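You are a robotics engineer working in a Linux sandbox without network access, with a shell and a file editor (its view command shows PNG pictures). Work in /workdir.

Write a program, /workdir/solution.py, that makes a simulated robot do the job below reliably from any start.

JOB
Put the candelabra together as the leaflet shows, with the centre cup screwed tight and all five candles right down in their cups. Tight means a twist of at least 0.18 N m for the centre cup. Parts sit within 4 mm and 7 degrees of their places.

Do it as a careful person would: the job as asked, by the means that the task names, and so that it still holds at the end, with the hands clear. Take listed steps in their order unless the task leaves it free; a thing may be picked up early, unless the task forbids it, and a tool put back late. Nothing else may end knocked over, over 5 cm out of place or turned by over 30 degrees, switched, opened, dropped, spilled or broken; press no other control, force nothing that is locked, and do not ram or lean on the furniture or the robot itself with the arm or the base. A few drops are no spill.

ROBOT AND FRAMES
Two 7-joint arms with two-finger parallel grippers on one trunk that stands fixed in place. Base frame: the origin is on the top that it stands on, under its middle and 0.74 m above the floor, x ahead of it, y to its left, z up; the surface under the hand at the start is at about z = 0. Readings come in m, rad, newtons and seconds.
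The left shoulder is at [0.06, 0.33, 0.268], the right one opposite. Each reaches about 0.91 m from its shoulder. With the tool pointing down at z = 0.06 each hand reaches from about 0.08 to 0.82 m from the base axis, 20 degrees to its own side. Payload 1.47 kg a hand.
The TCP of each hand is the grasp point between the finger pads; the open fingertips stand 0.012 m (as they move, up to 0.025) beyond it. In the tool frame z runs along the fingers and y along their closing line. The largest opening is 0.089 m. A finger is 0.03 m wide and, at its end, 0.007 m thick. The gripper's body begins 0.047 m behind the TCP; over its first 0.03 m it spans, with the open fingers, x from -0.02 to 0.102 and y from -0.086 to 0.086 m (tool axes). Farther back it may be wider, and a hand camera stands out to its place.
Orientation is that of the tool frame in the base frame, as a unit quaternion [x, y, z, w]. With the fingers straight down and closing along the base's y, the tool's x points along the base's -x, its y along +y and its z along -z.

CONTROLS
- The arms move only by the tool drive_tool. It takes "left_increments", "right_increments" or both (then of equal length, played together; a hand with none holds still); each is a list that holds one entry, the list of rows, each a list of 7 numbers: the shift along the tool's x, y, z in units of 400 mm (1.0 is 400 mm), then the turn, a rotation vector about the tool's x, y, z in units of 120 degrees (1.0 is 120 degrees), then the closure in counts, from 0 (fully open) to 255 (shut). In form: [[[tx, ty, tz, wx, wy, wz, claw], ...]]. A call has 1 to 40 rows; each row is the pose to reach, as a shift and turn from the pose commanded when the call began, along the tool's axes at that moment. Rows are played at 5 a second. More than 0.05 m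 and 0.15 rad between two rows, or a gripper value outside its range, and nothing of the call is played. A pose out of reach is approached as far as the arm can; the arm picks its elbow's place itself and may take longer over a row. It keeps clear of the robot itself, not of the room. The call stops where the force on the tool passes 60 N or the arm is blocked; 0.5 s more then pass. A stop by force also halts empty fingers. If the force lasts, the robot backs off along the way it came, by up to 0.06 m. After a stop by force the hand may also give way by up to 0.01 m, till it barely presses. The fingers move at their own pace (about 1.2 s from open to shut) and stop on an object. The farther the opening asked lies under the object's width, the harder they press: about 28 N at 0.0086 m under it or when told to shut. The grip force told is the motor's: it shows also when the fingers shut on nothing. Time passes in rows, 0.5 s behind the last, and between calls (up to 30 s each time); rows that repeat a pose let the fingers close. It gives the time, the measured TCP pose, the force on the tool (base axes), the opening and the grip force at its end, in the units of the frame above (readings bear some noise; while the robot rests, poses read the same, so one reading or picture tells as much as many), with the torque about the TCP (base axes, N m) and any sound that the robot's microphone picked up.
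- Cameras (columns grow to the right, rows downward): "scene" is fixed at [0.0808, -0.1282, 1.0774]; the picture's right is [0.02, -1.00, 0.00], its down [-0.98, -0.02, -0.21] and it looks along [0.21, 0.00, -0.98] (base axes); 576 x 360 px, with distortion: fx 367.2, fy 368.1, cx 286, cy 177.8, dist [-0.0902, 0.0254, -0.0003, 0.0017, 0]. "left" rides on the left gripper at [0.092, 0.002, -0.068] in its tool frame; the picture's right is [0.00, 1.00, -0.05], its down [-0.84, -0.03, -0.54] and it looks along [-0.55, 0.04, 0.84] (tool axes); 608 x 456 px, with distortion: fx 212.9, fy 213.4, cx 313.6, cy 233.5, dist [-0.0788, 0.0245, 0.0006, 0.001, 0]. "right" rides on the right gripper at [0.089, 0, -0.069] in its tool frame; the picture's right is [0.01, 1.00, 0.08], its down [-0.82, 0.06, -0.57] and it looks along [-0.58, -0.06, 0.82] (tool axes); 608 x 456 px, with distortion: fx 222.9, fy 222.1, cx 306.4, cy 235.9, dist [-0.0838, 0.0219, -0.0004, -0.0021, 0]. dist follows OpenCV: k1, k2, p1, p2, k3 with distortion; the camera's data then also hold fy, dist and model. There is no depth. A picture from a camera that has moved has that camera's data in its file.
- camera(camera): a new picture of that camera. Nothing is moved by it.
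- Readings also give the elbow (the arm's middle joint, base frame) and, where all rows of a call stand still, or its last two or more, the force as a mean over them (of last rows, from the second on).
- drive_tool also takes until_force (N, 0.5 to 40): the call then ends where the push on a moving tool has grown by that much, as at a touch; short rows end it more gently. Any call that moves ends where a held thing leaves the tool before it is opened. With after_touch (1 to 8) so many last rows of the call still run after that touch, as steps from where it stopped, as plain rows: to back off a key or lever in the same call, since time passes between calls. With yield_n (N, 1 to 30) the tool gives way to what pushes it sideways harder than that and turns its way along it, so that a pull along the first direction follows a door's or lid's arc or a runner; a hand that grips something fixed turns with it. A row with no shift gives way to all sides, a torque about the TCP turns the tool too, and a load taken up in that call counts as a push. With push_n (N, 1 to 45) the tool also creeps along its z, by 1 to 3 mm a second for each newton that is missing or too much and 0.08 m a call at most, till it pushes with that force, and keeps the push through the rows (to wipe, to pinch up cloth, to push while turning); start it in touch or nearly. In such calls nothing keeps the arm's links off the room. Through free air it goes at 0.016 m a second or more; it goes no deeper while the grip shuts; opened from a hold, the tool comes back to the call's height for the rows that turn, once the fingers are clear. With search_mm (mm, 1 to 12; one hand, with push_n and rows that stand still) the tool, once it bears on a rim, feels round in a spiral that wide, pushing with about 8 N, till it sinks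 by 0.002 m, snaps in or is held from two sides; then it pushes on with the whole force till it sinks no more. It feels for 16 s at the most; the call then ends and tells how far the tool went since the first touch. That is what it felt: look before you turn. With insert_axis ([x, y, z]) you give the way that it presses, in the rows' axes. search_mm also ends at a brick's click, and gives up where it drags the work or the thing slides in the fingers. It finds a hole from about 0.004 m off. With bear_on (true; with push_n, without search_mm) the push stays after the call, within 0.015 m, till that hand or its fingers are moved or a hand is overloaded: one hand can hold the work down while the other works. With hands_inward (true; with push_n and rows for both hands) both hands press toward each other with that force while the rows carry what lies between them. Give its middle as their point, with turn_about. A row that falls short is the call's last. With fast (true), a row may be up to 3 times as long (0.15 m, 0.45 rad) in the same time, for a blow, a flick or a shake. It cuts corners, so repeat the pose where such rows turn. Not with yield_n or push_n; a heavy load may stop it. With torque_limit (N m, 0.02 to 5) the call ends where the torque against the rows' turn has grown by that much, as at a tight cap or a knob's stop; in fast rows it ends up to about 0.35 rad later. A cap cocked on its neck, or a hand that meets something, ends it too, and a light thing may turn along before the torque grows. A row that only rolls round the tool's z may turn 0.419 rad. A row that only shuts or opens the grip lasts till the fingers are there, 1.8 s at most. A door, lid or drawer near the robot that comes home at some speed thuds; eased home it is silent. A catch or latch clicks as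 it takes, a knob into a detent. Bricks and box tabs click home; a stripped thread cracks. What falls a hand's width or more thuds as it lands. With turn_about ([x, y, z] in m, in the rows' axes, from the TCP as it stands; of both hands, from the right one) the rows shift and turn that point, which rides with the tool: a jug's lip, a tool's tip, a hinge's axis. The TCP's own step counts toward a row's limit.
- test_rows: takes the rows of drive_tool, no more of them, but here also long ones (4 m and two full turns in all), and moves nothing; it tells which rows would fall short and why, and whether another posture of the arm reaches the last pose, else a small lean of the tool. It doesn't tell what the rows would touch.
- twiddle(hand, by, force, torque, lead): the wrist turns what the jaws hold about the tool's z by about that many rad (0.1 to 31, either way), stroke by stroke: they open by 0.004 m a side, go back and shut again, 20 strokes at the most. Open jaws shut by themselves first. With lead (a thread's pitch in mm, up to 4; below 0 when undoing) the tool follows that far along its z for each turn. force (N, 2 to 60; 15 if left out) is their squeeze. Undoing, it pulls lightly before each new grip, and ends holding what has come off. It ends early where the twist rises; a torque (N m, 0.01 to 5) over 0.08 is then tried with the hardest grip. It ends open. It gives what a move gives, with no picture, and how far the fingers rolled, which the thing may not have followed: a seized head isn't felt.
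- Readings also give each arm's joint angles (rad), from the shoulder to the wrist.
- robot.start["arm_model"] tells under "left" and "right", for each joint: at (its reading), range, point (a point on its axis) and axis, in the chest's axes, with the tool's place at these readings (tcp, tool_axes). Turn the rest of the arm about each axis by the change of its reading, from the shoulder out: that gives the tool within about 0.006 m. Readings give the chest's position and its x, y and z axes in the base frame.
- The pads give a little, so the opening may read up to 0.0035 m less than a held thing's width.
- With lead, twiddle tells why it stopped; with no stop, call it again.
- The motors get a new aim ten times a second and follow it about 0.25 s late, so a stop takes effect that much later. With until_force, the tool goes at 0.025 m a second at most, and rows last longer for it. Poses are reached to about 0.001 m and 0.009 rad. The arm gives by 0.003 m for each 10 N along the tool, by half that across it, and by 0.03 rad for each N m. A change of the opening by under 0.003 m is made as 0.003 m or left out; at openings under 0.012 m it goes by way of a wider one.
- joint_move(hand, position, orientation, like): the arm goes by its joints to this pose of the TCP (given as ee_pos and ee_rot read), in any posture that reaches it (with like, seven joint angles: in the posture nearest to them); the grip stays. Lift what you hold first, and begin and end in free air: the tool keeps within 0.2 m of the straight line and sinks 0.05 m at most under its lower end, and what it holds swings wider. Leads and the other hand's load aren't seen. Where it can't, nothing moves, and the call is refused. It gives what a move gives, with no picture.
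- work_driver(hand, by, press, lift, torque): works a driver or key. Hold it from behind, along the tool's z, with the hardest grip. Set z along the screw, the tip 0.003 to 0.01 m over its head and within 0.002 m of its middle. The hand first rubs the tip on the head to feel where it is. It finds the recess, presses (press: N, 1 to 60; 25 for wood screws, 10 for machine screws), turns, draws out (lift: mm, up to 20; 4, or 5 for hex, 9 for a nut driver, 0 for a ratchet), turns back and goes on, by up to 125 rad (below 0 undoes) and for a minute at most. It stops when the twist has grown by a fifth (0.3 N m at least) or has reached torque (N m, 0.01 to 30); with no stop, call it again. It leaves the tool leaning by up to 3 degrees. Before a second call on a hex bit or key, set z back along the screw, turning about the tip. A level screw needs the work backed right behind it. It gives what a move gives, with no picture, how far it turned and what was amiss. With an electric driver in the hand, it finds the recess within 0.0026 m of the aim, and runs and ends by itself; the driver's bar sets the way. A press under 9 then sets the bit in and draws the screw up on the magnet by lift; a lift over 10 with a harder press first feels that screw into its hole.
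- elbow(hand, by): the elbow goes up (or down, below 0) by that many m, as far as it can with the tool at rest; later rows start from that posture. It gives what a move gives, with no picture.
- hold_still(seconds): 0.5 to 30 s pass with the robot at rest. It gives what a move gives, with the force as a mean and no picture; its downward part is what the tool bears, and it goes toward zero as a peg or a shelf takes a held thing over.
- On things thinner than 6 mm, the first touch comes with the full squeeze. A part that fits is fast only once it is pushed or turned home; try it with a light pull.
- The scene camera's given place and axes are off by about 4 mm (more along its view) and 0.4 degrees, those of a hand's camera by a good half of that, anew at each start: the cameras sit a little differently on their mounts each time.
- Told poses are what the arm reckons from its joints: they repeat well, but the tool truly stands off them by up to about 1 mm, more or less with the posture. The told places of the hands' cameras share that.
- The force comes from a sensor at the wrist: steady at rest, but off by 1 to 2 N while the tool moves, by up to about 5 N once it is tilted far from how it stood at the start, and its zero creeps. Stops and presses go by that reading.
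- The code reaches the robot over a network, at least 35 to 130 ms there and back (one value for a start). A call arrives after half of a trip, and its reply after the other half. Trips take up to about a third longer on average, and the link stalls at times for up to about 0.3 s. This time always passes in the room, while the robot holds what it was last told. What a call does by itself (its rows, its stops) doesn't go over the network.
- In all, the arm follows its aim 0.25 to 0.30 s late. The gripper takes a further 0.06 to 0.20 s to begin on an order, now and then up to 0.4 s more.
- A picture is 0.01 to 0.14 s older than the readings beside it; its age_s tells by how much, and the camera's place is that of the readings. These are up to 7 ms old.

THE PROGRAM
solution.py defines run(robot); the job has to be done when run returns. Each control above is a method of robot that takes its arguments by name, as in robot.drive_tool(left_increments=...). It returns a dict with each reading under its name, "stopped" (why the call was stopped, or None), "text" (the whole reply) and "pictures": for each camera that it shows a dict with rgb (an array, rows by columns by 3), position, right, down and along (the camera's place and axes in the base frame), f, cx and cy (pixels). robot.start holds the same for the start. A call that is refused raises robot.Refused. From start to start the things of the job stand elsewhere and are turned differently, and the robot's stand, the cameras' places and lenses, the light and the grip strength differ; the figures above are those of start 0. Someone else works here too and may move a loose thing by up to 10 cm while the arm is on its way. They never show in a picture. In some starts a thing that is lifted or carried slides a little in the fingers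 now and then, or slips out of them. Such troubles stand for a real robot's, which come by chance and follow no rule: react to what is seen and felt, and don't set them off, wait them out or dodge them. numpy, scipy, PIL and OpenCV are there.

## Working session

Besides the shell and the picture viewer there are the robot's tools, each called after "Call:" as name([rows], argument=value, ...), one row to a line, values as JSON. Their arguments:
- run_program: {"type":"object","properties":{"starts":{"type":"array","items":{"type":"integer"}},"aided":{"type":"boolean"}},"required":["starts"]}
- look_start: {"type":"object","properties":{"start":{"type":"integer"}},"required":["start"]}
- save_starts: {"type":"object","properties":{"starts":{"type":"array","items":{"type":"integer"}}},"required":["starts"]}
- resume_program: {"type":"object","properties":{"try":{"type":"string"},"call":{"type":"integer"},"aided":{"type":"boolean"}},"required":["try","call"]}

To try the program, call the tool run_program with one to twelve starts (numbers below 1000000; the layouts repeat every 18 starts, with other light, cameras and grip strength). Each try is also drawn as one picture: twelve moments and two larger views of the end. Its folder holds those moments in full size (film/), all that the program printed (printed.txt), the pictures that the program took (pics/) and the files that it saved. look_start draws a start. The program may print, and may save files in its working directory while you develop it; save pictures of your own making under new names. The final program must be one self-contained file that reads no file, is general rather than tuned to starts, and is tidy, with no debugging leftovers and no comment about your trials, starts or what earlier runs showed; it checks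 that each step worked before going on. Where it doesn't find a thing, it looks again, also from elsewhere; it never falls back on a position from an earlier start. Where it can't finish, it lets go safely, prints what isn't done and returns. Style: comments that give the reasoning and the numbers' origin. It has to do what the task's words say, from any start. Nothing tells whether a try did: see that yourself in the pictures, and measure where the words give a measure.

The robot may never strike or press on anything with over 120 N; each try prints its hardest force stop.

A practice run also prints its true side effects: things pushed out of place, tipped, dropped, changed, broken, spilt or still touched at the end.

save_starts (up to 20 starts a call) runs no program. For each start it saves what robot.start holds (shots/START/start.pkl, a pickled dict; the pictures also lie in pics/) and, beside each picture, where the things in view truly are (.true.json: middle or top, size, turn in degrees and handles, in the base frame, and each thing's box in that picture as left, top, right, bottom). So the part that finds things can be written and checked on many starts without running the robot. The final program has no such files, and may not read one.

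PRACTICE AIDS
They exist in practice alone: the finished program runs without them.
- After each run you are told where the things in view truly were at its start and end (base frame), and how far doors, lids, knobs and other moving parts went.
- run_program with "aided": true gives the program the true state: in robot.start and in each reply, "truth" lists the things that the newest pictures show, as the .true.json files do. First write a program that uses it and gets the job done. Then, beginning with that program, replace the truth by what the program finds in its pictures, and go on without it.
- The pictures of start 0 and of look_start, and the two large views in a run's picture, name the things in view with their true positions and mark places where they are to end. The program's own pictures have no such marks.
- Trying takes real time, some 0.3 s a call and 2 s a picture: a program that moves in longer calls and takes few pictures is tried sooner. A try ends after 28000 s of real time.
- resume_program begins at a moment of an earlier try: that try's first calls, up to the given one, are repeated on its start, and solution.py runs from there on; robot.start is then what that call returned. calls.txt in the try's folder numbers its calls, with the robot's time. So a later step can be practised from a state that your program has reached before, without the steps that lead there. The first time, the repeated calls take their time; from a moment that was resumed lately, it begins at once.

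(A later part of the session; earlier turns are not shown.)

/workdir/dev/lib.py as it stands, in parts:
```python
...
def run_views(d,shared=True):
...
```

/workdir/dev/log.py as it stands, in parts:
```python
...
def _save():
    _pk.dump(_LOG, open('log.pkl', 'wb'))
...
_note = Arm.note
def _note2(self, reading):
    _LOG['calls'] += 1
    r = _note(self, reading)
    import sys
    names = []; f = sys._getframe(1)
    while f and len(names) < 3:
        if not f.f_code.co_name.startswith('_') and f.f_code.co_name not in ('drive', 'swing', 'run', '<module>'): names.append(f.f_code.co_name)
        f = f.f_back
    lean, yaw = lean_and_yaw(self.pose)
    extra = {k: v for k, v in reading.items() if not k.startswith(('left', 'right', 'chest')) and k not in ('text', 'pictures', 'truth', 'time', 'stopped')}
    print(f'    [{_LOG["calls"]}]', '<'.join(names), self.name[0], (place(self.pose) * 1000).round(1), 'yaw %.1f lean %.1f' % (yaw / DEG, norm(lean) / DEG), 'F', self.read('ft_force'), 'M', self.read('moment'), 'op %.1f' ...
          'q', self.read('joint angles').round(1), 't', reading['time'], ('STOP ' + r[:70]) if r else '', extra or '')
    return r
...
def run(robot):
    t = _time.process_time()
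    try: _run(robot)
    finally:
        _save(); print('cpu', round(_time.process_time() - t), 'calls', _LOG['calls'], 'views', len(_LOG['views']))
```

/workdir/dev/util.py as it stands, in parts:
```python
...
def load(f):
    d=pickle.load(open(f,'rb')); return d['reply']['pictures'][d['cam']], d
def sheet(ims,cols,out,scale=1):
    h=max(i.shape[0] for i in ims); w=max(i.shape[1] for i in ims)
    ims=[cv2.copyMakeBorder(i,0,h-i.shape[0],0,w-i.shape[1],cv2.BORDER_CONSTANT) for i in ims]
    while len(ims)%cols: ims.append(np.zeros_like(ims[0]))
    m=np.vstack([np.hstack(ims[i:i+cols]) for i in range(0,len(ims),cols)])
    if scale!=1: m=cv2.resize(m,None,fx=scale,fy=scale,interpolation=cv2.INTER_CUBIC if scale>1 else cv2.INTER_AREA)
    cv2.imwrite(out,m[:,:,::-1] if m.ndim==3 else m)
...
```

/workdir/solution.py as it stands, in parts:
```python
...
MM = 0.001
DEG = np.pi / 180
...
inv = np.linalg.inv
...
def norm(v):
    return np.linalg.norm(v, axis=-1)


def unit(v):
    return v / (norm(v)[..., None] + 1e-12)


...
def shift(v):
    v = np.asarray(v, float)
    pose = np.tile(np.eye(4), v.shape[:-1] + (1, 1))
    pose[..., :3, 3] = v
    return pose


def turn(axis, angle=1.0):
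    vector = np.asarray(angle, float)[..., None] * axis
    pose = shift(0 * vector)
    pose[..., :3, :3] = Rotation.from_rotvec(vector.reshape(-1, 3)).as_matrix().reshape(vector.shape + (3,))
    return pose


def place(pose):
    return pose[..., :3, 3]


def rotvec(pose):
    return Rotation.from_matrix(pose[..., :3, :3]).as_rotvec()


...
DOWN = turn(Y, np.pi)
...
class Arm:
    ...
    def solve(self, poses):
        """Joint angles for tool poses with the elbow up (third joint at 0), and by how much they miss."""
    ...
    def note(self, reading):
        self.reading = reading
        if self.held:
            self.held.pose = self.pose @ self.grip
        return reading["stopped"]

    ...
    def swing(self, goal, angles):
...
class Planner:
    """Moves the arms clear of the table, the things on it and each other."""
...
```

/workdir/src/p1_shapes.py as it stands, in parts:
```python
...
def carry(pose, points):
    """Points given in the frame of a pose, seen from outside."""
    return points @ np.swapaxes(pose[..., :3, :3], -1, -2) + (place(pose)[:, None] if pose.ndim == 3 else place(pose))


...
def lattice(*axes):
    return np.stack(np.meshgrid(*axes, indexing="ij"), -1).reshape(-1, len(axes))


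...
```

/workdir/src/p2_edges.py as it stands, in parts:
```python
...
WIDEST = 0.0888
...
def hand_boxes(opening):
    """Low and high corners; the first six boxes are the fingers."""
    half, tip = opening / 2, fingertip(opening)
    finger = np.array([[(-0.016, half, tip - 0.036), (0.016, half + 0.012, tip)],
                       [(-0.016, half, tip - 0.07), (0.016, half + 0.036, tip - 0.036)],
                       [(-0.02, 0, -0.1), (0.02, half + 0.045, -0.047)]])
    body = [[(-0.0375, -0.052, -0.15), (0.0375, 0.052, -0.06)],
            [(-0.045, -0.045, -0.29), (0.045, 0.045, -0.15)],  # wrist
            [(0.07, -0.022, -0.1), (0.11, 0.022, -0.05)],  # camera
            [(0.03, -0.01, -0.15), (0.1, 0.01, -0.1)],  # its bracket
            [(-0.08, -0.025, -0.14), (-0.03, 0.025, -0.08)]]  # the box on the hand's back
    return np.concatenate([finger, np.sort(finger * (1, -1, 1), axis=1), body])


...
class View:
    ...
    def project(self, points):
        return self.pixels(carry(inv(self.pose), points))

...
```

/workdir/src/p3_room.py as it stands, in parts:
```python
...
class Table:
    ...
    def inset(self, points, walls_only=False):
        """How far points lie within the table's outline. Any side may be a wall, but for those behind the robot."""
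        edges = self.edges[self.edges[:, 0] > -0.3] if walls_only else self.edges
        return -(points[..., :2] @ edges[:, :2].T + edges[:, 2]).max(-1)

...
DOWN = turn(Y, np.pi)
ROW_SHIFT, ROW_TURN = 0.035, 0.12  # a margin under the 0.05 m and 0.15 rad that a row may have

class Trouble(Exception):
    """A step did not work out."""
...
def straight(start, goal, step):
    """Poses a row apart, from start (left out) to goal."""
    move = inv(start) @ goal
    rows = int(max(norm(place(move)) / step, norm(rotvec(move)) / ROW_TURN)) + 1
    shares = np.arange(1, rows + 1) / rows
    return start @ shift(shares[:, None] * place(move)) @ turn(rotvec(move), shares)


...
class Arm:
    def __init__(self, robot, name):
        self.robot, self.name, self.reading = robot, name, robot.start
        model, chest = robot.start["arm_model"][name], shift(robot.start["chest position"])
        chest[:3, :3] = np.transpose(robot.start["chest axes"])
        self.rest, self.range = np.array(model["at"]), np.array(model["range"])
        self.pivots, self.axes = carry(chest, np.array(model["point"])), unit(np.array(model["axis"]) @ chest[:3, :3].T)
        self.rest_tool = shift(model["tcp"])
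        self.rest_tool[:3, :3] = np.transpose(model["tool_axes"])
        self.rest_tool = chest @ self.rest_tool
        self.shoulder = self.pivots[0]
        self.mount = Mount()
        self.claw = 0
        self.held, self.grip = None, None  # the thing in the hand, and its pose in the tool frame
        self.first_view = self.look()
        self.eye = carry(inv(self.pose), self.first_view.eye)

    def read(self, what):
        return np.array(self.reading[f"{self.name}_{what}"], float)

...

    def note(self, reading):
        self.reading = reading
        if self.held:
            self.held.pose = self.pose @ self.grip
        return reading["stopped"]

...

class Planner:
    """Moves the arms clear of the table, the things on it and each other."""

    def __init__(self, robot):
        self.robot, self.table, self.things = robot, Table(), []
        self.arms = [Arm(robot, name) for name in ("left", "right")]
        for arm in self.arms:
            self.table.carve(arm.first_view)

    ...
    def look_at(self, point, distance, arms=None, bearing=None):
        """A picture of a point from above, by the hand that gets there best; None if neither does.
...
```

```bash
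cd /workdir; grep ERR runs/011_start5/printed.txt; cat > /tmp/a.py <<'E'
exec(open('dev/lib.py').read())
V,M,L=run_views('runs/011_start5'); M['left'].error=pickle.load(open('/tmp/m5.pkl','rb'))
ims=[]
for v in V[2:9]:
    T,o=v.entry['other']; k=2
    im=cv2.resize((255*(v.rgb/255.)**0.7).astype(np.uint8),None,fx=k,fy=k,interpolation=cv2.INTER_CUBIC)
    for b in hand_boxes(o):
        c=lattice(*b.T); uv=(v.project(carry(T,c))+.5)*k-.5
        for i in range(8):
            for j in (1,2,4):
                if not i&j: cv2.line(im,tuple(uv[i].astype(int)),tuple(uv[i+j].astype(int)),(0,255,255),1)
    ims.append(im[::-1,::-1][:,200:900])
sheet([ims[i] for i in (0,1,3,4,5,6)],3,'view/a.png',0.95)
E
python3 /tmp/a.py
```

```text
ERR jm [-0.5  -0.18 -0.3 ] [-0.    0.   -0.24]
ERR re [ 0.7  -0.38  0.6 ] [-0.    0.    0.01]
ERR re [-0.4   0.82 -0.5 ] [-0.    0.    0.01]
ERR re [-0.3  -0.38 -0.3 ] [-0.    0.    0.01]
ERR small [0.08 0.2  0.59] [-0.    0.    0.01]
ERR small [0.08 0.1  0.59] [-0.    0.    0.01]
ERR small [-0.12 -0.2  -0.71] [-0.    0.    0.01]
ERR down10 [ 0.38 -0.1  -0.11] [-0.    0.    0.01]
ERR down40 [-0.02 -0.1  -0.01] [-0.    0.    0.01]
ERR hold [-0.02 -0.1   0.19] [-0.    0.    0.01]
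ERR jm [0.25 0.44 0.69] [ 0.06 -0.22 -0.06]
ERR re [ 0.05 -0.46 -0.71] [ 0.03  0.36 -0.2 ]
ERR re [-0.25 -0.46  0.09] [ 0.06 -0.22  0.3 ]
ERR re [-0.25  0.74 -0.01] [ 0.06 -0.22 -0.2 ]
ERR small [-0.16  0.02 -0.17] [0.03 0.36 0.3 ]
ERR small [-0.36 -0.08 -0.27] [ 0.17 -0.19 -0.2 ]
ERR small [ 0.84 -0.08  0.13] [-0.44 -0.11 -0.18]
ERR down10 [-0.06 -0.18  0.83] [0.03 0.36 0.16]
ERR down40 [-0.06 -0.18 -0.87] [0.11 0.03 0.16]
ERR hold [ 0.14 -0.18 -0.37] [-0.   -0.    0.16]
ERR jm [-0.27 -0.47  0.58] [0.23 0.11 0.15]
ERR re [ 0.03  0.53 -0.62] [-0.34  0.01  0.04]
ERR re [ 0.13 -0.47  0.48] [ 0.23 -0.01  0.04]
ERR re [-0.07  0.73 -0.72] [0.23 0.11 0.04]
ERR small [ 0.34 -0.31  0.13] [-0.34  0.01 -0.42]
ERR small [-0.26 -0.01 -0.07] [-0.12 -0.34  0.15]
ERR small [-0.16 -0.11  0.03] [-0.11  0.23  0.15]
ERR down10 [ 0.24 -0.31  0.53] [ 0.34 -0.24 -0.31]
ERR down40 [-0.06  0.49 -0.17] [-0.11  0.23  0.15]
ERR hold [-0.06  0.49 -0.37] [-0.11  0.23  0.15]
ERR jm [ 0.37  0.04 -0.02] [-0.12  0.22 -0.07]
ERR re [ 0.27  0.14 -0.02] [-0.1  -0.35 -0.18]
ERR re [-0.73  0.04 -0.32] [0.33 0.24 0.39]
ERR re [ 0.37 -0.06  0.68] [-0.1  -0.35 -0.18]
ERR small [-0.3  -0.06 -0.38] [-0.12  0.22 -0.07]
ERR small [-0.4  -0.16 -0.48] [-0.12  0.22 -0.07]
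ERR small [ 0.3  -0.06  0.72] [ 0.47 -0.32  0.39]
ERR down10 [ 0.   -0.26 -0.28] [-0.12  0.22 -0.18]
ERR down40 [-0.1  -0.26 -0.28] [-0.12  0.22 -0.18]
ERR hold [ 0.   -0.26  0.12] [-0.12  0.22 -0.18]
ERR jm [-0.05 -0.05 -0.04] [-0.11  0.02 -0.14]
ERR re [-0.05 -0.05  0.16] [-0.11  0.02 -0.02]
ERR re [-0.05 -0.25  0.06] [ 0.36  0.05 -0.14]
ERR re [-0.05 -0.05  0.06] [-0.11  0.02  0.56]
ERR small [0.68 1.01 0.1 ] [-0.11  0.02 -0.25]
ERR small [-0.32 -0.09  0.  ] [-0.11  0.02 -0.25]
ERR small [-0.32 -0.19  0.  ] [0.36 0.05 0.22]
ERR down10 [-0.02 -0.59 -0.5 ] [-0.13 -0.09  0.22]
ERR down40 [ 0.08  0.21 -0.1 ] [-0.13 -0.09 -0.25]
ERR hold [0.08 0.21 0.1 ] [-0.13 -0.09 -0.25]
```

View /workdir/view/a.png

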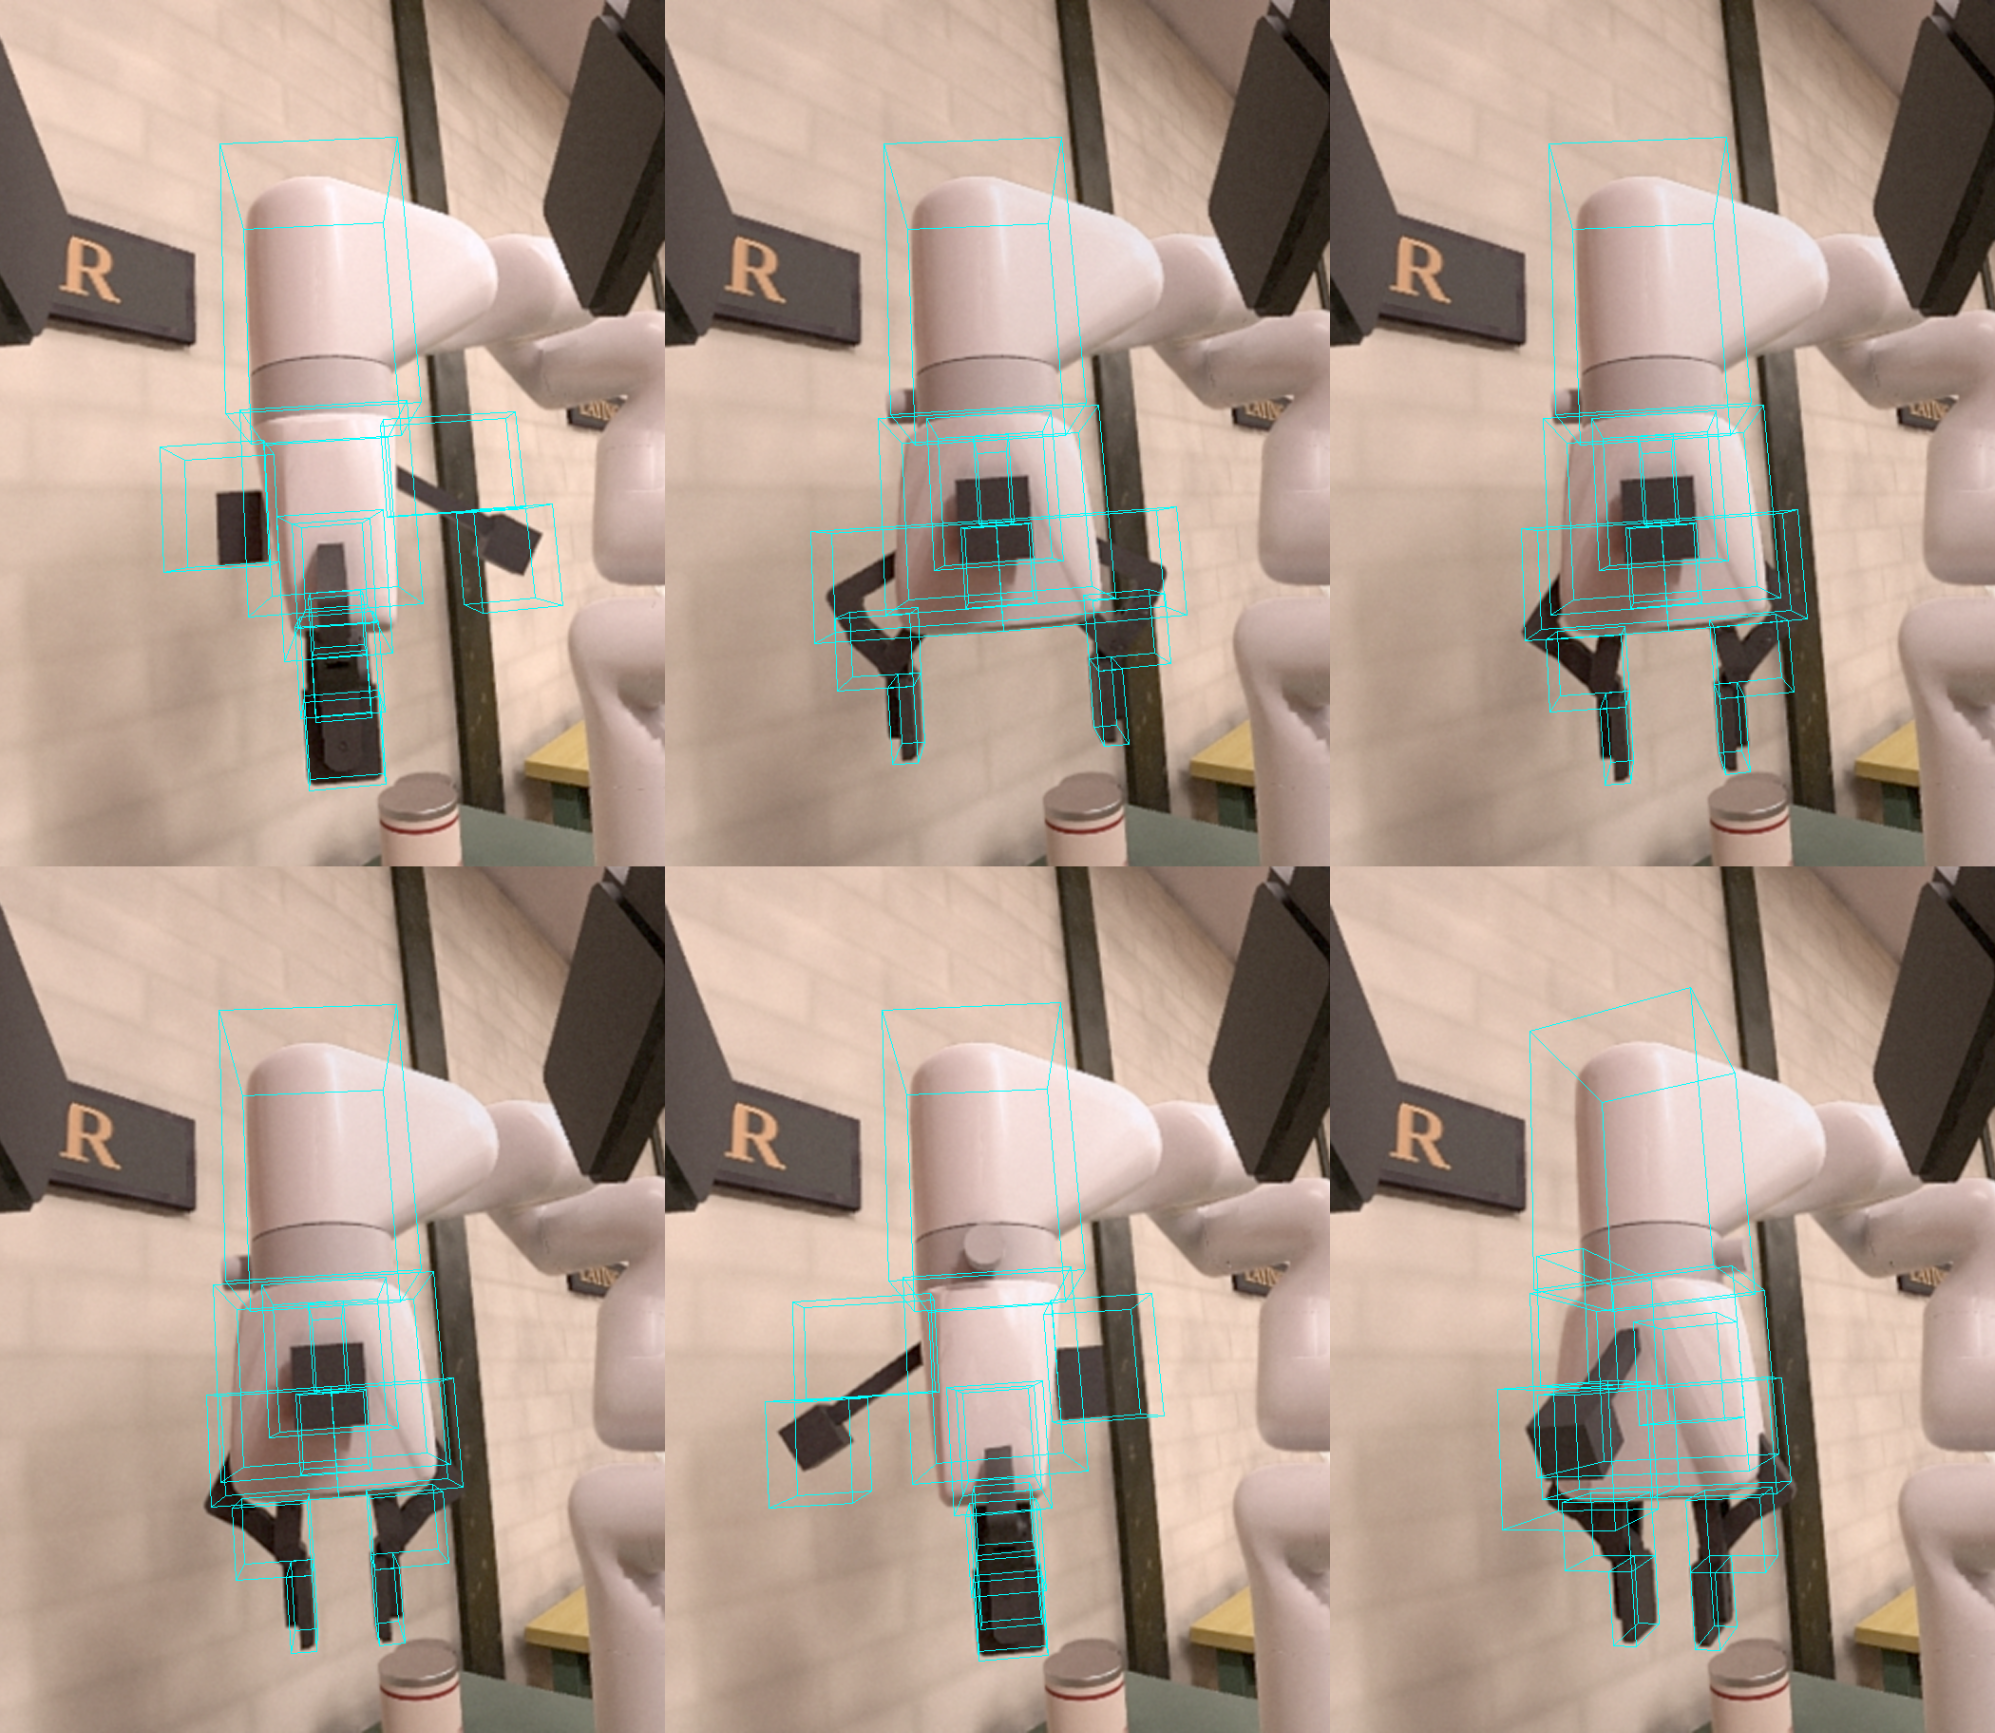

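```bash
cd /workdir; cat > /tmp/exp.py <<'E'

def run(robot):
    p = Planner(robot)
    L, R = p.arms
    def jm(arm, goal): arm.swing(goal, arm.solve(goal[None])[0][0])
    g = shift([0.42,0.35,0.22]) @ turn(Z, 150*DEG) @ DOWN
    jm(L, g); L.note(robot.hold_still(seconds=2)); T0 = L.pose
    def go(tag, d, w=(0,0,0), n=1):
        row = [*(np.array(d)*MM/0.4), *(np.array(w)/120), 0]
        L.note(robot.drive_tool(left_increments=[[[float(x) for x in row]]*n]))
        a = inv(T0)@L.pose
        L.note(robot.hold_still(seconds=1.5)); b = inv(T0)@L.pose
        print('Q', tag, 'tool', place(a)*1000, place(b)*1000, 'base', place(L.pose)*1000, rotvec(b)/DEG)
    for i in range(16): go('x %.1f'%(0.2*i+.2), (0.2,0,0))
    for i in range(16): go('x %.1f'%(3-0.2*i), (-0.2,0,0))
    for i in range(8): go('z %.1f'%(0.3*i+.3), (0,0,0.3))
    for i in range(10): go('rz %.1f'%(0.1*i+.1), (0,0,0), (0,0,0.1))
    for i in range(10): go('rx %.1f'%(0.1*i+.1), (0,0,0), (0.1,0,0))
    for i in range(8):
        jm(L, shift([0.0003*i,0,0.02*(i%2)])@g); a=place(L.pose); L.note(robot.hold_still(seconds=1.5)); print('Q jm', 420+0.3*i, a*1000, place(L.pose)*1000, rotvec(inv(g)@L.pose)/DEG)
E
cat src/p1* src/p2* src/p3* /tmp/exp.py dev/log.py > solution.py
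```

```text
(no output)
```

Call:
run_program(starts=[5], aided=true)

```text
start 5: the program ran to its end; ended at 199 s after 140 calls; force stops 0; side effects: none; picture: runs/012_start5/film.png
truly, at the start (base frame, m): long branch middle [0.599, 0.157, 0.015], turned 44.0 degrees; spacer bead middle [0.385, 0.225, 0.005], turned 91.0 degrees; short branch middle [0.403, -0.141, 0.015], turned 67.0 degrees; drip pan middle [0.204, 0.233, -0.001], turned -156.0 degrees; drip pan middle [0.433, 0.049, -0.001], turned 130.0 degrees; drip pan middle [0.474, 0.256, -0.001], turned -135.0 degrees; drip pan middle [0.455, 0.165, -0.001], turned 88.0 degrees; red candle middle [0.198, -0.054, 0.048], turned -37.0 degrees; red candle middle [0.161, -0.101, 0.048], turned -159.0 degrees; red candle middle [0.123, -0.148, 0.048], turned -179.0 degrees; red candle middle [0.226, -0.115, 0.048], turned 140.0 degrees; red candle middle [0.189, -0.162, 0.048], turned 6.0 degrees; centre cup middle [0.319, -0.063, 0.017], turned -112.0 degrees; candelabra foot middle [0.325, 0.072, 0.074], turned -91.0 degrees; candle holder block middle [0.184, -0.12, 0.006], turned -128.0 degrees; leaflet middle [0.725, 0.056, 0.126], turned -135.0 degrees
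truly, at the end (base frame, m): long branch middle [0.599, 0.157, 0.015], turned 44.0 degrees; spacer bead middle [0.385, 0.225, 0.005], turned 91.0 degrees; short branch middle [0.403, -0.141, 0.015], turned 67.0 degrees; drip pan middle [0.204, 0.233, -0.001], turned -156.0 degrees; drip pan middle [0.433, 0.049, -0.001], turned 130.0 degrees; drip pan middle [0.474, 0.256, -0.001], turned -135.0 degrees; drip pan middle [0.455, 0.165, -0.001], turned 88.0 degrees; red candle middle [0.198, -0.054, 0.048], turned -37.0 degrees; red candle middle [0.161, -0.101, 0.048], turned -159.0 degrees; red candle middle [0.123, -0.148, 0.048], turned -179.0 degrees; red candle middle [0.226, -0.115, 0.048], turned 140.0 degrees; centre cup middle [0.319, -0.063, 0.017], turned -112.0 degrees; candelabra foot middle [0.325, 0.072, 0.074], turned -91.0 degrees; candle holder block middle [0.184, -0.12, 0.006], turned -128.0 degrees; leaflet middle [0.725, 0.056, 0.126], turned -135.0 degrees
  2.4 -0.   1.1 -0.6] t 179.2  
    [128]  l [420.2 350.2 239.9] yaw 150.2 lean 0.2 F [-0.4  0.2  0.1] M [-0.03 -0.07  0.  ] op 88.8 q [-0.  -0.4 -0.   2.4 -0.   1.1 -0.6] t 181.2  
Q jm 420.3 [420.3 350.2 239.9] [420.2 350.2 239.9] [-0.14 -0.08 -0.2 ]
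    [129] jm l [420.7 349.9 220. ] yaw 150.2 lean 0.2 F [-0.1  0.   0.4] M [ 0.01 -0.02  0.  ] op 88.8 q [-0.  -0.4 -0.   2.4 -0.   1.1 -0.6] t 182.1  
    [130]  l [420.6 349.9 220.1] yaw 150.2 lean 0.2 F [-0.3  0.3  0.4] M [-0.04 -0.05  0.  ] op 88.8 q [-0.  -0.4 -0.   2.4 -0.   1.1 -0.6] t 184.1  
Q jm 420.6 [420.7 349.9 220. ] [420.6 349.9 220.1] [-0.14 -0.08 -0.2 ]
    [131] jm l [421.2 350.1 239.7] yaw 150.2 lean 0.2 F [-0.1  0.1  0.3] M [-0.02 -0.01  0.  ] op 88.8 q [-0.  -0.4 -0.   2.4 -0.   1.1 -0.6] t 184.9  
    [132]  l [421.2 350.1 239.7] yaw 150.2 lean 0.2 F [-0.2  0.   0.3] M [ 0.   -0.04  0.  ] op 88.8 q [-0.  -0.4 -0.   2.4 -0.   1.1 -0.6] t 187.0  
Q jm 420.9 [421.2 350.1 239.7] [421.2 350.1 239.7] [-0.14 -0.08 -0.2 ]
    [133] jm l [420.8 350.1 219.9] yaw 150.2 lean 0.3 F [-0.6  0.2  0.3] M [-0.03 -0.09 -0.01] op 88.8 q [-0.  -0.4 -0.   2.4 -0.   1.1 -0.6] t 187.8  
    [134]  l [420.8 350.1 220. ] yaw 150.2 lean 0.2 F [-0.4  0.1  0.3] M [-0.02 -0.06 -0.01] op 88.8 q [-0.  -0.4 -0.   2.4 -0.   1.1 -0.6] t 189.9  
Q jm 421.2 [420.8 350.1 219.9] [420.8 350.1 220. ] [-0.14 -0.08 -0.2 ]
    [135] jm l [421.4 349.8 239.7] yaw 150.2 lean 0.2 F [0.1 0.  0.5] M [0. 0. 0.] op 88.8 q [-0.  -0.4 -0.   2.4 -0.   1.1 -0.6] t 190.7  
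    [136]  l [421.5 349.9 239.5] yaw 150.2 lean 0.2 F [ 0.  -0.1  0.6] M [ 0.02  0.   -0.01] op 88.8 q [-0.  -0.4 -0.   2.4 -0.   1.1 -0.6] t 192.8  
Q jm 421.5 [421.4 349.8 239.7] [421.5 349.9 239.5] [-0.14 -0.08 -0.2 ]
    [137] jm l [421.9 349.9 219.4] yaw 150.2 lean 0.3 F [-0.2  0.   0.5] M [ 0.   -0.04  0.  ] op 88.8 q [-0.  -0.3 -0.   2.4 -0.   1.1 -0.6] t 193.6  
    [138]  l [422.  349.9 219.8] yaw 150.2 lean 0.2 F [-0.2  0.3  0.5] M [-0.03 -0.04  0.  ] op 88.8 q [-0.  -0.3 -0.   2.4 -0.   1.1 -0.6] t 195.7  
Q jm 421.8 [421.9 349.9 219.4] [422.  349.9 219.8] [-0.14 -0.08 -0.2 ]
    [139] jm l [422.7 349.8 240.9] yaw 150.2 lean 0.1 F [ 0.  -0.2  1.1] M [ 0.03 -0.01  0.  ] op 88.8 q [-0.  -0.4 -0.   2.4 -0.   1.1 -0.6] t 196.5  
    [140]  l [422.4 349.9 240.2] yaw 150.2 lean 0.2 F [0.  0.6 0.3] M [-0.09  0.    0.  ] op 88.8 q [-0.  -0.4 -0.   2.4 -0.   1.1 -0.6] t 198.6  
Q jm 422.1 [422.7 349.8 240.9] [422.4 349.9 240.2] [-0.14 -0.08 -0.2 ]
cpu 1 calls 140 views 2
```

```bash
cd /workdir; grep '^Q' runs/012_start5/printed.txt
```

```text
Q x 0.2 tool [-0.  0.  0.] [-0.  0.  0.] base [420.  349.7 220. ] [ 0.  0. -0.]
Q x 0.4 tool [-0.  0.  0.] [-0.  0.  0.] base [420.  349.7 220. ] [ 0.  0. -0.]
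Q x 0.6 tool [ 0.87 -0.5  -0.1 ] [ 0.87 -0.5  -0.2 ] base [421.  349.7 220.2] [ 0.  0. -0.]
Q x 0.8 tool [ 0.87 -0.5  -0.2 ] [ 0.87 -0.5  -0.2 ] base [421.  349.7 220.2] [ 0.  0. -0.]
Q x 1.0 tool [ 0.87 -0.5  -0.2 ] [ 0.87 -0.5  -0.2 ] base [421.  349.7 220.2] [ 0.  0. -0.]
Q x 1.2 tool [ 0.87 -0.5  -0.2 ] [ 0.87 -0.5  -0.2 ] base [421.  349.7 220.2] [ 0.  0. -0.]
Q x 1.4 tool [ 0.87 -0.5  -0.2 ] [ 0.87 -0.5  -0.2 ] base [421.  349.7 220.2] [ 0.  0. -0.]
Q x 1.6 tool [ 0.87 -0.5  -0.2 ] [ 0.87 -0.5  -0.2 ] base [421.  349.7 220.2] [ 0.  0. -0.]
Q x 1.8 tool [ 2.2   0.01 -0.  ] [ 2.15 -0.08 -0.1 ] base [421.9 348.7 220.1] [ 0.  0. -0.]
Q x 2.0 tool [ 2.15 -0.08 -0.2 ] [ 2.15 -0.08 -0.1 ] base [421.9 348.7 220.1] [ 0.  0. -0.]
Q x 2.2 tool [ 2.15 -0.08 -0.1 ] [ 2.15 -0.08 -0.1 ] base [421.9 348.7 220.1] [ 0.  0. -0.]
Q x 2.4 tool [ 2.15 -0.08 -0.1 ] [ 2.15 -0.08 -0.2 ] base [421.9 348.7 220.2] [ 0.  0. -0.]
Q x 2.6 tool [ 2.15 -0.08 -0.2 ] [ 2.15 -0.08 -0.1 ] base [421.9 348.7 220.1] [ 0.  0. -0.]
Q x 2.8 tool [ 2.15 -0.08 -0.2 ] [ 2.15 -0.08 -0.1 ] base [421.9 348.7 220.1] [ 0.  0. -0.]
Q x 3.0 tool [ 3.1  -0.62 -0.01] [ 3.1  -0.62 -0.01] base [423.  348.7 220. ] [ 0.  0. -0.]
Q x 3.2 tool [ 3.1  -0.62 -0.01] [ 3.1  -0.62 -0.01] base [423.  348.7 220. ] [ 0.  0. -0.]
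Q x 3.0 tool [ 3.1  -0.62 -0.01] [ 3.1  -0.62 -0.01] base [423.  348.7 220. ] [ 0.  0. -0.]
Q x 2.8 tool [ 3.1  -0.62 -0.01] [ 3.1  -0.62 -0.01] base [423.  348.7 220. ] [ 0.  0. -0.]
Q x 2.6 tool [ 3.1  -0.62 -0.01] [ 3.1  -0.62 -0.01] base [423.  348.7 220. ] [ 0.  0. -0.]
Q x 2.4 tool [ 2.2   0.01 -0.  ] [ 2.28 -0.04  0.1 ] base [422.  348.6 219.9] [ 0.  0. -0.]
Q x 2.2 tool [ 2.28 -0.04 -0.  ] [2.2  0.01 0.1 ] base [421.9 348.6 219.9] [ 0.  0. -0.]
Q x 2.0 tool [2.2  0.01 0.1 ] [ 2.28 -0.04  0.1 ] base [422.  348.6 219.9] [ 0.  0. -0.]
Q x 1.8 tool [ 2.28 -0.04  0.1 ] [ 2.28 -0.04 -0.  ] base [422.  348.6 220. ] [ 0.  0. -0.]
Q x 1.6 tool [ 2.28 -0.04 -0.  ] [2.2  0.01 0.1 ] base [421.9 348.6 219.9] [ 0.  0. -0.]
Q x 1.4 tool [ 0.68 -0.62 -0.  ] [ 0.73 -0.53  0.1 ] base [420.9 349.8 219.9] [ 0.  0. -0.]
Q x 1.2 tool [ 0.73 -0.53  0.1 ] [ 0.73 -0.53  0.1 ] base [420.9 349.8 219.9] [ 0.  0. -0.]
Q x 1.0 tool [ 0.73 -0.53  0.1 ] [ 0.73 -0.53  0.1 ] base [420.9 349.8 219.9] [ 0.  0. -0.]
Q x 0.8 tool [ 0.73 -0.53  0.1 ] [ 0.73 -0.53  0.1 ] base [420.9 349.8 219.9] [ 0.  0. -0.]
Q x 0.6 tool [ 0.73 -0.53  0.1 ] [ 0.73 -0.53  0.1 ] base [420.9 349.8 219.9] [ 0.  0. -0.]
Q x 0.4 tool [ 0.73 -0.53  0.1 ] [ 0.73 -0.53  0.1 ] base [420.9 349.8 219.9] [ 0.  0. -0.]
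Q x 0.2 tool [-0.09  0.05 -0.1 ] [-0.17  0.1   0.  ] base [419.8 349.7 220. ] [ 0.  0. -0.]
Q x 0.0 tool [-0.17  0.1   0.  ] [-0.17  0.1   0.  ] base [419.8 349.7 220. ] [ 0.  0. -0.]
Q z 0.3 tool [-0.17  0.1   0.  ] [-0.17  0.1   0.  ] base [419.8 349.7 220. ] [ 0.  0. -0.]
Q z 0.6 tool [-0.17  0.1   0.  ] [-0.17  0.1   0.  ] base [419.8 349.7 220. ] [ 0.  0. -0.]
Q z 0.9 tool [-0.21  0.23  1.3 ] [-0.3   0.28  1.2 ] base [419.6 349.6 218.8] [ 0.  0. -0.]
Q z 1.2 tool [-0.3   0.28  1.2 ] [-0.3   0.28  1.2 ] base [419.6 349.6 218.8] [ 0.  0. -0.]
Q z 1.5 tool [-0.3   0.28  1.2 ] [-0.3   0.28  1.2 ] base [419.6 349.6 218.8] [ 0.  0. -0.]
Q z 1.8 tool [-0.08  0.04  2.2 ] [-0.17  0.09  2.2 ] base [419.8 349.7 217.8] [ 0.  0. -0.]
Q z 2.1 tool [-0.08  0.04  2.2 ] [-0.17  0.09  2.2 ] base [419.8 349.7 217.8] [ 0.  0. -0.]
Q z 2.4 tool [-0.17  0.09  2.2 ] [-0.17  0.09  2.2 ] base [419.8 349.7 217.8] [ 0.  0. -0.]
Q rz 0.1 tool [-0.17  0.09  2.2 ] [-0.17  0.09  2.1 ] base [419.8 349.7 217.9] [ 0.  0. -0.]
Q rz 0.2 tool [-0.08  0.04  2.2 ] [-0.17  0.09  2.2 ] base [419.8 349.7 217.8] [ 0.   -0.    0.47]
Q rz 0.3 tool [-0.17  0.09  2.2 ] [-0.17  0.09  2.2 ] base [419.8 349.7 217.8] [ 0.   -0.    0.47]
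Q rz 0.4 tool [-0.08  0.04  2.2 ] [-0.17  0.09  2.2 ] base [419.8 349.7 217.8] [ 0.   -0.    0.47]
Q rz 0.5 tool [-0.08  0.04  2.2 ] [-0.08  0.04  2.2 ] base [419.9 349.7 217.8] [ 0.   -0.    0.47]
Q rz 0.6 tool [-0.17  0.09  2.2 ] [-0.08  0.04  2.2 ] base [419.9 349.7 217.8] [ 0.   -0.    0.47]
Q rz 0.7 tool [-0.08  0.04  2.2 ] [-0.17  0.09  2.2 ] base [419.8 349.7 217.8] [ 0.11 -0.03  1.06]
Q rz 0.8 tool [-0.08  0.04  2.2 ] [-0.17  0.09  2.2 ] base [419.8 349.7 217.8] [ 0.11 -0.03  1.06]
Q rz 0.9 tool [-0.17  0.09  2.2 ] [-0.17  0.09  2.2 ] base [419.8 349.7 217.8] [ 0.11 -0.03  1.06]
Q rz 1.0 tool [-0.17  0.09  2.2 ] [-0.17  0.09  2.2 ] base [419.8 349.7 217.8] [ 0.11 -0.03  1.06]
Q rx 0.1 tool [-0.08  0.04  2.2 ] [-0.17  0.09  2.2 ] base [419.8 349.7 217.8] [ 0.11 -0.03  1.06]
Q rx 0.2 tool [-0.17  0.09  2.2 ] [-0.17  0.09  2.2 ] base [419.8 349.7 217.8] [ 0.11 -0.03  1.06]
Q rx 0.3 tool [-0.33 -0.39  2.3 ] [-0.2  -0.36  2.3 ] base [420.  350.1 217.7] [0.75 0.15 0.95]
Q rx 0.4 tool [-0.2  -0.36  2.3 ] [-0.2  -0.36  2.3 ] base [420.  350.1 217.7] [0.75 0.15 0.95]
Q rx 0.5 tool [-0.2  -0.36  2.3 ] [-0.2  -0.36  2.3 ] base [420.  350.1 217.7] [0.75 0.15 0.95]
Q rx 0.6 tool [-0.2  -0.36  2.3 ] [-0.2  -0.36  2.3 ] base [420.  350.1 217.7] [0.75 0.15 0.95]
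Q rx 0.7 tool [-0.2  -0.36  2.3 ] [-0.2  -0.36  2.3 ] base [420.  350.1 217.7] [0.75 0.15 0.95]
Q rx 0.8 tool [-0.2  -0.36  2.3 ] [-0.2  -0.36  2.3 ] base [420.  350.1 217.7] [0.75 0.15 0.95]
Q rx 0.9 tool [-0.28 -0.31  2.3 ] [-0.15 -0.27  2.3 ] base [420.  350.  217.7] [1.31 0.01 1.05]
Q rx 1.0 tool [-0.15 -0.27  2.3 ] [-0.15 -0.27  2.3 ] base [420.  350.  217.7] [1.31 0.01 1.05]
Q jm 420.0 [419.7 350.2 219.7] [419.9 350.3 219.7] [-0.14 -0.08 -0.2 ]
Q jm 420.3 [420.3 350.2 239.9] [420.2 350.2 239.9] [-0.14 -0.08 -0.2 ]
Q jm 420.6 [420.7 349.9 220. ] [420.6 349.9 220.1] [-0.14 -0.08 -0.2 ]
Q jm 420.9 [421.2 350.1 239.7] [421.2 350.1 239.7] [-0.14 -0.08 -0.2 ]
Q jm 421.2 [420.8 350.1 219.9] [420.8 350.1 220. ] [-0.14 -0.08 -0.2 ]
Q jm 421.5 [421.4 349.8 239.7] [421.5 349.9 239.5] [-0.14 -0.08 -0.2 ]
Q jm 421.8 [421.9 349.9 219.4] [422.  349.9 219.8] [-0.14 -0.08 -0.2 ]
Q jm 422.1 [422.7 349.8 240.9] [422.4 349.9 240.2] [-0.14 -0.08 -0.2 ]
```

```bash
cd /workdir; python3 - <<'E'
s=open('/workdir/src/p3_room.py').read()
a=s.index('    def note(self'); b=s.index('class Planner:')
s=s[:a]+'''    def note(self, reading, aim=None):
        """Take in a reply. Tells why the arm stopped early, or None."""
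        self.reading = reading
        # Rows count from the commanded pose, which the motors follow in steps of 1 mm and 0.5 degrees.
        # Keeping track of it avoids adding up these roundings.
        self.aim = self.pose if aim is None or self.miss(aim) > 4 * MM else aim
        if self.held:
            self.held.pose = self.pose @ self.grip
        return reading["stopped"]

    def miss(self, goal):
        """How far the tool is from a pose; a turn counts as at 0.1 m from the TCP."""
        error = inv(self.pose) @ goal
        return max(norm(place(error)), 0.1 * norm(rotvec(error)))

    def drive(self, poses, **options):
        moves = inv(self.aim) @ poses
        rows = np.c_[place(moves) / 0.4, rotvec(moves) / (120 * DEG), np.full(len(moves), self.claw)]
        return self.note(self.robot.drive_tool(**{f"{self.name}_increments": [rows.tolist()]}, **options), poses[-1])

    def move(self, goal):
        if self.drive(np.concatenate([straight(self.aim, goal, ROW_SHIFT), [goal]])) or self.miss(goal) > 5 * MM:
            raise Trouble(f"the {self.name} hand was held up")

    def feel(self, goal, force, step=4 * MM):
        """Move toward a pose till the push has grown by so many newtons. Tells whether it did."""
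        start, way = self.aim, place(goal) - place(self.aim)
        if not self.drive(straight(start, goal, max(step, norm(way) / 39)), until_force=force):
            return False
        self.aim = shift(unit(way) * (unit(way) @ (place(self.pose) - place(goal)))) @ goal
        return True

    def swing(self, goal, angles):
        try:
            stopped = self.note(self.robot.joint_move(
                hand=self.name, position=place(goal).tolist(), like=angles.tolist(),
                orientation=Rotation.from_matrix(goal[:3, :3]).as_quat().tolist()), goal)
        except self.robot.Refused as refusal:
            stopped = str(refusal)
        if stopped:
            raise Trouble(f"the {self.name} arm did not get there: {stopped}")

    def open_to(self, opening):
        self.claw = int(np.clip(255 * (1 - opening / WIDEST), 0, 255))
        self.drive(np.array([self.aim] * 2))


'''+s[b:]
s=s.replace("        self.claw = 0\n        self.held","        self.aim, self.claw = self.pose, 0\n        self.held")
s=s.replace("ROW_SHIFT, ROW_TURN = 0.035, 0.12  # a margin under the 0.05 m and 0.15 rad that a row may have","ROW_SHIFT, ROW_TURN = 0.02, 0.1  # an easy pace, at 5 rows a second")
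open('/workdir/src/p3_room.py','w').write(s)
s=open('/workdir/src/p2_edges.py').read()
a=s.index('    finger = np.array'); b=s.index('    return np.concatenate([finger')
s=s[:a]+'''    finger = np.array([[(-0.016, half, tip - 0.036), (0.016, half + 0.012, tip)],
                       [(-0.016, half - 0.003, tip - 0.05), (0.016, half + 0.024, tip - 0.036)],
                       [(-0.016, half - 0.003, -0.09), (0.016, half + 0.04, tip - 0.05)]])
    body = [[(-0.029, -0.052, -0.15), (0.029, 0.052, -0.047)],
            [(-0.04, -0.045, -0.29), (0.04, 0.045, -0.14)],  # wrist
            [(0.07, -0.016, -0.1), (0.112, 0.016, -0.06)],  # camera
            [(0.03, -0.006, -0.13), (0.08, 0.006, -0.085)],  # its bracket
            [(-0.055, -0.016, -0.12), (-0.03, 0.016, -0.084)]]  # the box on the hand's back
'''+s[b:]
open('/workdir/src/p2_edges.py','w').write(s)
s=open('/workdir/dev/log.py').read()
s=s.replace("def _note2(self, reading):","def _note2(self, reading, aim=None):").replace("_note(self, reading)","_note(self, reading, aim)").replace("'yaw %.1f","'e', ((place(self.pose) - place(self.aim)) * 1000).round(1), 'yaw %.1f")
s=s.replace("    finally:\n        _save(); print(","    finally:\n        _save(); print(' ' * 3000); print(")
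open('/workdir/dev/log.py','w').write(s)
E
cat > /tmp/exp.py <<'E'

def run(robot):
    p = Planner(robot)
    for arm, ys in ((p.arms[1], (-0.08, -0.28, -0.5)), (p.arms[0], (0.1, 0.3, 0.5))):
        for k, y in enumerate(ys):
            for x in (0.58, 0.38, 0.18)[::1 if k % 2 == 0 else -1]:
                pt = np.array([x, y, 0])
                if p.table.inset(pt) > 0:
                    t = _time.process_time()
                    v = p.look_at(pt, 0.4, [arm])
                    print('survey', pt, v is not None, _time.process_time() - t)
E
cat src/p1* src/p2* src/p3* /tmp/exp.py dev/log.py > solution.py
```

```text
(no output)
```

Call:
run_program(starts=[18,19,20,21,22,23,24,25,26], aided=true)

```text
start 18: the program ran to its end; ended at 46 s after 34 calls; force stops 0; side effects: none; picture: runs/013_start18/film.png
truly, at the start (base frame, m): long branch middle [0.542, -0.089, 0.021], turned -79.0 degrees; spacer bead middle [0.355, -0.292, 0.011], turned 14.0 degrees; short branch middle [0.596, -0.434, 0.021], turned 168.0 degrees; drip pan middle [0.24, 0.102, 0.005], turned -178.0 degrees; drip pan middle [0.284, -0.046, 0.005], turned 91.0 degrees; drip pan middle [0.232, -0.263, 0.005], turned 28.0 degrees; drip pan middle [0.223, 0.01, 0.005], turned 157.0 degrees; red candle middle [0.269, -0.376, 0.054], turned -132.0 degrees; red candle middle [0.278, -0.436, 0.054], turned -47.0 degrees; red candle middle [0.287, -0.495, 0.054], turned -4.0 degrees; red candle middle [0.333, -0.397, 0.054], turned -71.0 degrees; red candle middle [0.342, -0.456, 0.054], turned -164.0 degrees; centre cup middle [0.399, 0.139, 0.016], turned -124.0 degrees; candle holder block middle [0.307, -0.431, 0.012], turned -81.0 degrees; candelabra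 foot middle [0.37, -0.183, 0.08], turned -91.0 degrees; leaflet middle [0.684, 0.095, 0.132], turned -91.0 degrees
truly, at the end (base frame, m): long branch middle [0.542, -0.089, 0.021], turned -79.0 degrees; spacer bead middle [0.355, -0.292, 0.011], turned 14.0 degrees; short branch middle [0.596, -0.434, 0.021], turned 168.0 degrees; drip pan middle [0.24, 0.102, 0.005], turned -178.0 degrees; drip pan middle [0.284, -0.046, 0.005], turned 91.0 degrees; drip pan middle [0.232, -0.263, 0.005], turned 28.0 degrees; drip pan middle [0.223, 0.01, 0.005], turned 157.0 degrees; red candle middle [0.269, -0.376, 0.054], turned -132.0 degrees; red candle middle [0.278, -0.436, 0.054], turned -47.0 degrees; red candle middle [0.287, -0.495, 0.054], turned -4.0 degrees; red candle middle [0.333, -0.397, 0.054], turned -71.0 degrees; red candle middle [0.342, -0.456, 0.054], turned -164.0 degrees; centre cup middle [0.399, 0.139, 0.016], turned -124.0 degrees; leaflet middle [0.684, 0.095, 0.132], turned -91.0 degrees; candle holder block middle [0.307, -0.431, 0.012], turned -81.0 degrees; wadding tin middle [0.741, 0.39, 0.026], turned -106.0 degrees
                                                                                                                                                                                                                                                                                                                                                                                                                                                                                                                                                                                                                                                                                                                                                                                                                                                                                                                                                                                                                                                                                                                                                                                                                                                                              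                                                                                                                                                                                                                                                                                                                                                                                                                                                                                                                                                                                                                                                                                                                                                                                                                                                                                                                                                                                                                                                                                                                                                                                                                                                                                             
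cpu 3 calls 34 views 15

start 19: the program ran to its end; ended at 55 s after 43 calls; force stops 0; side effects: none; picture: runs/013_start19/film.png
truly, at the start (base frame, m): long branch middle [0.406, 0.362, 0.012], turned 90.0 degrees; spacer bead middle [0.327, 0.246, 0.002], turned -15.0 degrees; short branch middle [0.521, -0.105, 0.012], turned 83.0 degrees; drip pan middle [0.141, 0.132, -0.004], turned 13.0 degrees; drip pan middle [0.255, 0.38, -0.004], turned -89.0 degrees; drip pan middle [0.143, 0.053, -0.004], turned -86.0 degrees; drip pan middle [0.473, 0.095, -0.004], turned -18.0 degrees; red candle middle [0.233, -0.109, 0.045], turned 75.0 degrees; red candle middle [0.248, -0.167, 0.045], turned 12.0 degrees; red candle middle [0.263, -0.225, 0.045], turned -95.0 degrees; red candle middle [0.299, -0.123, 0.045], turned -119.0 degrees; red candle middle [0.314, -0.181, 0.045], turned 124.0 degrees; centre cup middle [0.232, -0.018, 0.007], turned -87.0 degrees; leaflet middle [0.561, 0.416, 0.123], turned -83.0 degrees; candelabra foot middle [0.321, 0.108, 0.071], turned -84.0 degrees; candle holder block middle [0.277, -0.16, 0.003], turned -75.0 degrees
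truly, at the end (base frame, m): long branch middle [0.406, 0.362, 0.012], turned 90.0 degrees; spacer bead middle [0.327, 0.246, 0.002], turned -15.0 degrees; short branch middle [0.521, -0.105, 0.012], turned 83.0 degrees; drip pan middle [0.141, 0.132, -0.004], turned 13.0 degrees; drip pan middle [0.255, 0.38, -0.004], turned -89.0 degrees; drip pan middle [0.143, 0.053, -0.004], turned -86.0 degrees; drip pan middle [0.473, 0.095, -0.004], turned -18.0 degrees; red candle middle [0.233, -0.109, 0.045], turned 75.0 degrees; red candle middle [0.248, -0.167, 0.045], turned 12.0 degrees; red candle middle [0.263, -0.225, 0.045], turned -95.0 degrees; red candle middle [0.299, -0.123, 0.045], turned -119.0 degrees; red candle middle [0.314, -0.181, 0.045], turned 124.0 degrees; centre cup middle [0.232, -0.018, 0.007], turned -87.0 degrees; candle holder block middle [0.277, -0.16, 0.003], turned -75.0 degrees; leaflet middle [0.561, 0.416, 0.123], turned -83.0 degrees
                                                                                                                                                                                                                                                                                                                                                                                                                                                                                                                                                                                                                                                                                                                                                                                                                                                                                                                                                                                                                                                                                                                                                                                                                                                                                                                                                                                                                                                                     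                                                                                                                                                                                                                                                                                                                                                                                                                                                                                                                                                                                                                                                                                                                                                                                                                                                                                                                                                                                                                                                                                                      
cpu 4 calls 43 views 20

start 20: the program ran to its end; ended at 52 s after 32 calls; force stops 0; side effects: none; picture: runs/013_start20/film.png
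truly, at the start (base frame, m): long branch middle [0.692, 0.24, 0.017], turned 36.0 degrees; spacer bead middle [0.339, 0.421, 0.007], turned 84.0 degrees; short branch middle [0.438, -0.061, 0.017], turned -117.0 degrees; drip pan middle [0.365, 0.301, 0.001], turned -35.0 degrees; drip pan middle [0.678, 0.423, 0.001], turned -50.0 degrees; drip pan middle [0.478, 0.375, 0.001], turned -128.0 degrees; drip pan middle [0.517, 0.525, 0.001], turned -81.0 degrees; red candle middle [0.189, 0.086, 0.05], turned -179.0 degrees; red candle middle [0.145, 0.046, 0.05], turned 1.0 degrees; red candle middle [0.101, 0.005, 0.05], turned -79.0 degrees; red candle middle [0.208, 0.022, 0.05], turned -17.0 degrees; red candle middle [0.164, -0.019, 0.05], turned 22.0 degrees; centre cup middle [0.305, 0.127, 0.013], turned 112.0 degrees; candelabra foot middle [0.411, 0.167, 0.077], turned -166.0 degrees; leaflet middle [0.825, 0.115, 0.128], turned -141.0 degrees
truly, at the end (base frame, m): long branch middle [0.692, 0.24, 0.017], turned 36.0 degrees; spacer bead middle [0.339, 0.421, 0.007], turned 84.0 degrees; short branch middle [0.438, -0.061, 0.017], turned -117.0 degrees; drip pan middle [0.365, 0.301, 0.001], turned -35.0 degrees; drip pan middle [0.678, 0.423, 0.001], turned -50.0 degrees; drip pan middle [0.478, 0.375, 0.001], turned -128.0 degrees; drip pan middle [0.517, 0.525, 0.001], turned -81.0 degrees; red candle middle [0.189, 0.086, 0.05], turned -179.0 degrees; red candle middle [0.145, 0.046, 0.05], turned 1.0 degrees; red candle middle [0.101, 0.005, 0.05], turned -79.0 degrees; red candle middle [0.208, 0.022, 0.05], turned -17.0 degrees; red candle middle [0.164, -0.019, 0.05], turned 22.0 degrees; centre cup middle [0.305, 0.127, 0.013], turned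 112.0 degrees; wax taper tin middle [0.299, -0.346, 0.062], turned -94.0 degrees; silver polish tin middle [0.255, -0.444, 0.047], turned -95.0 degrees
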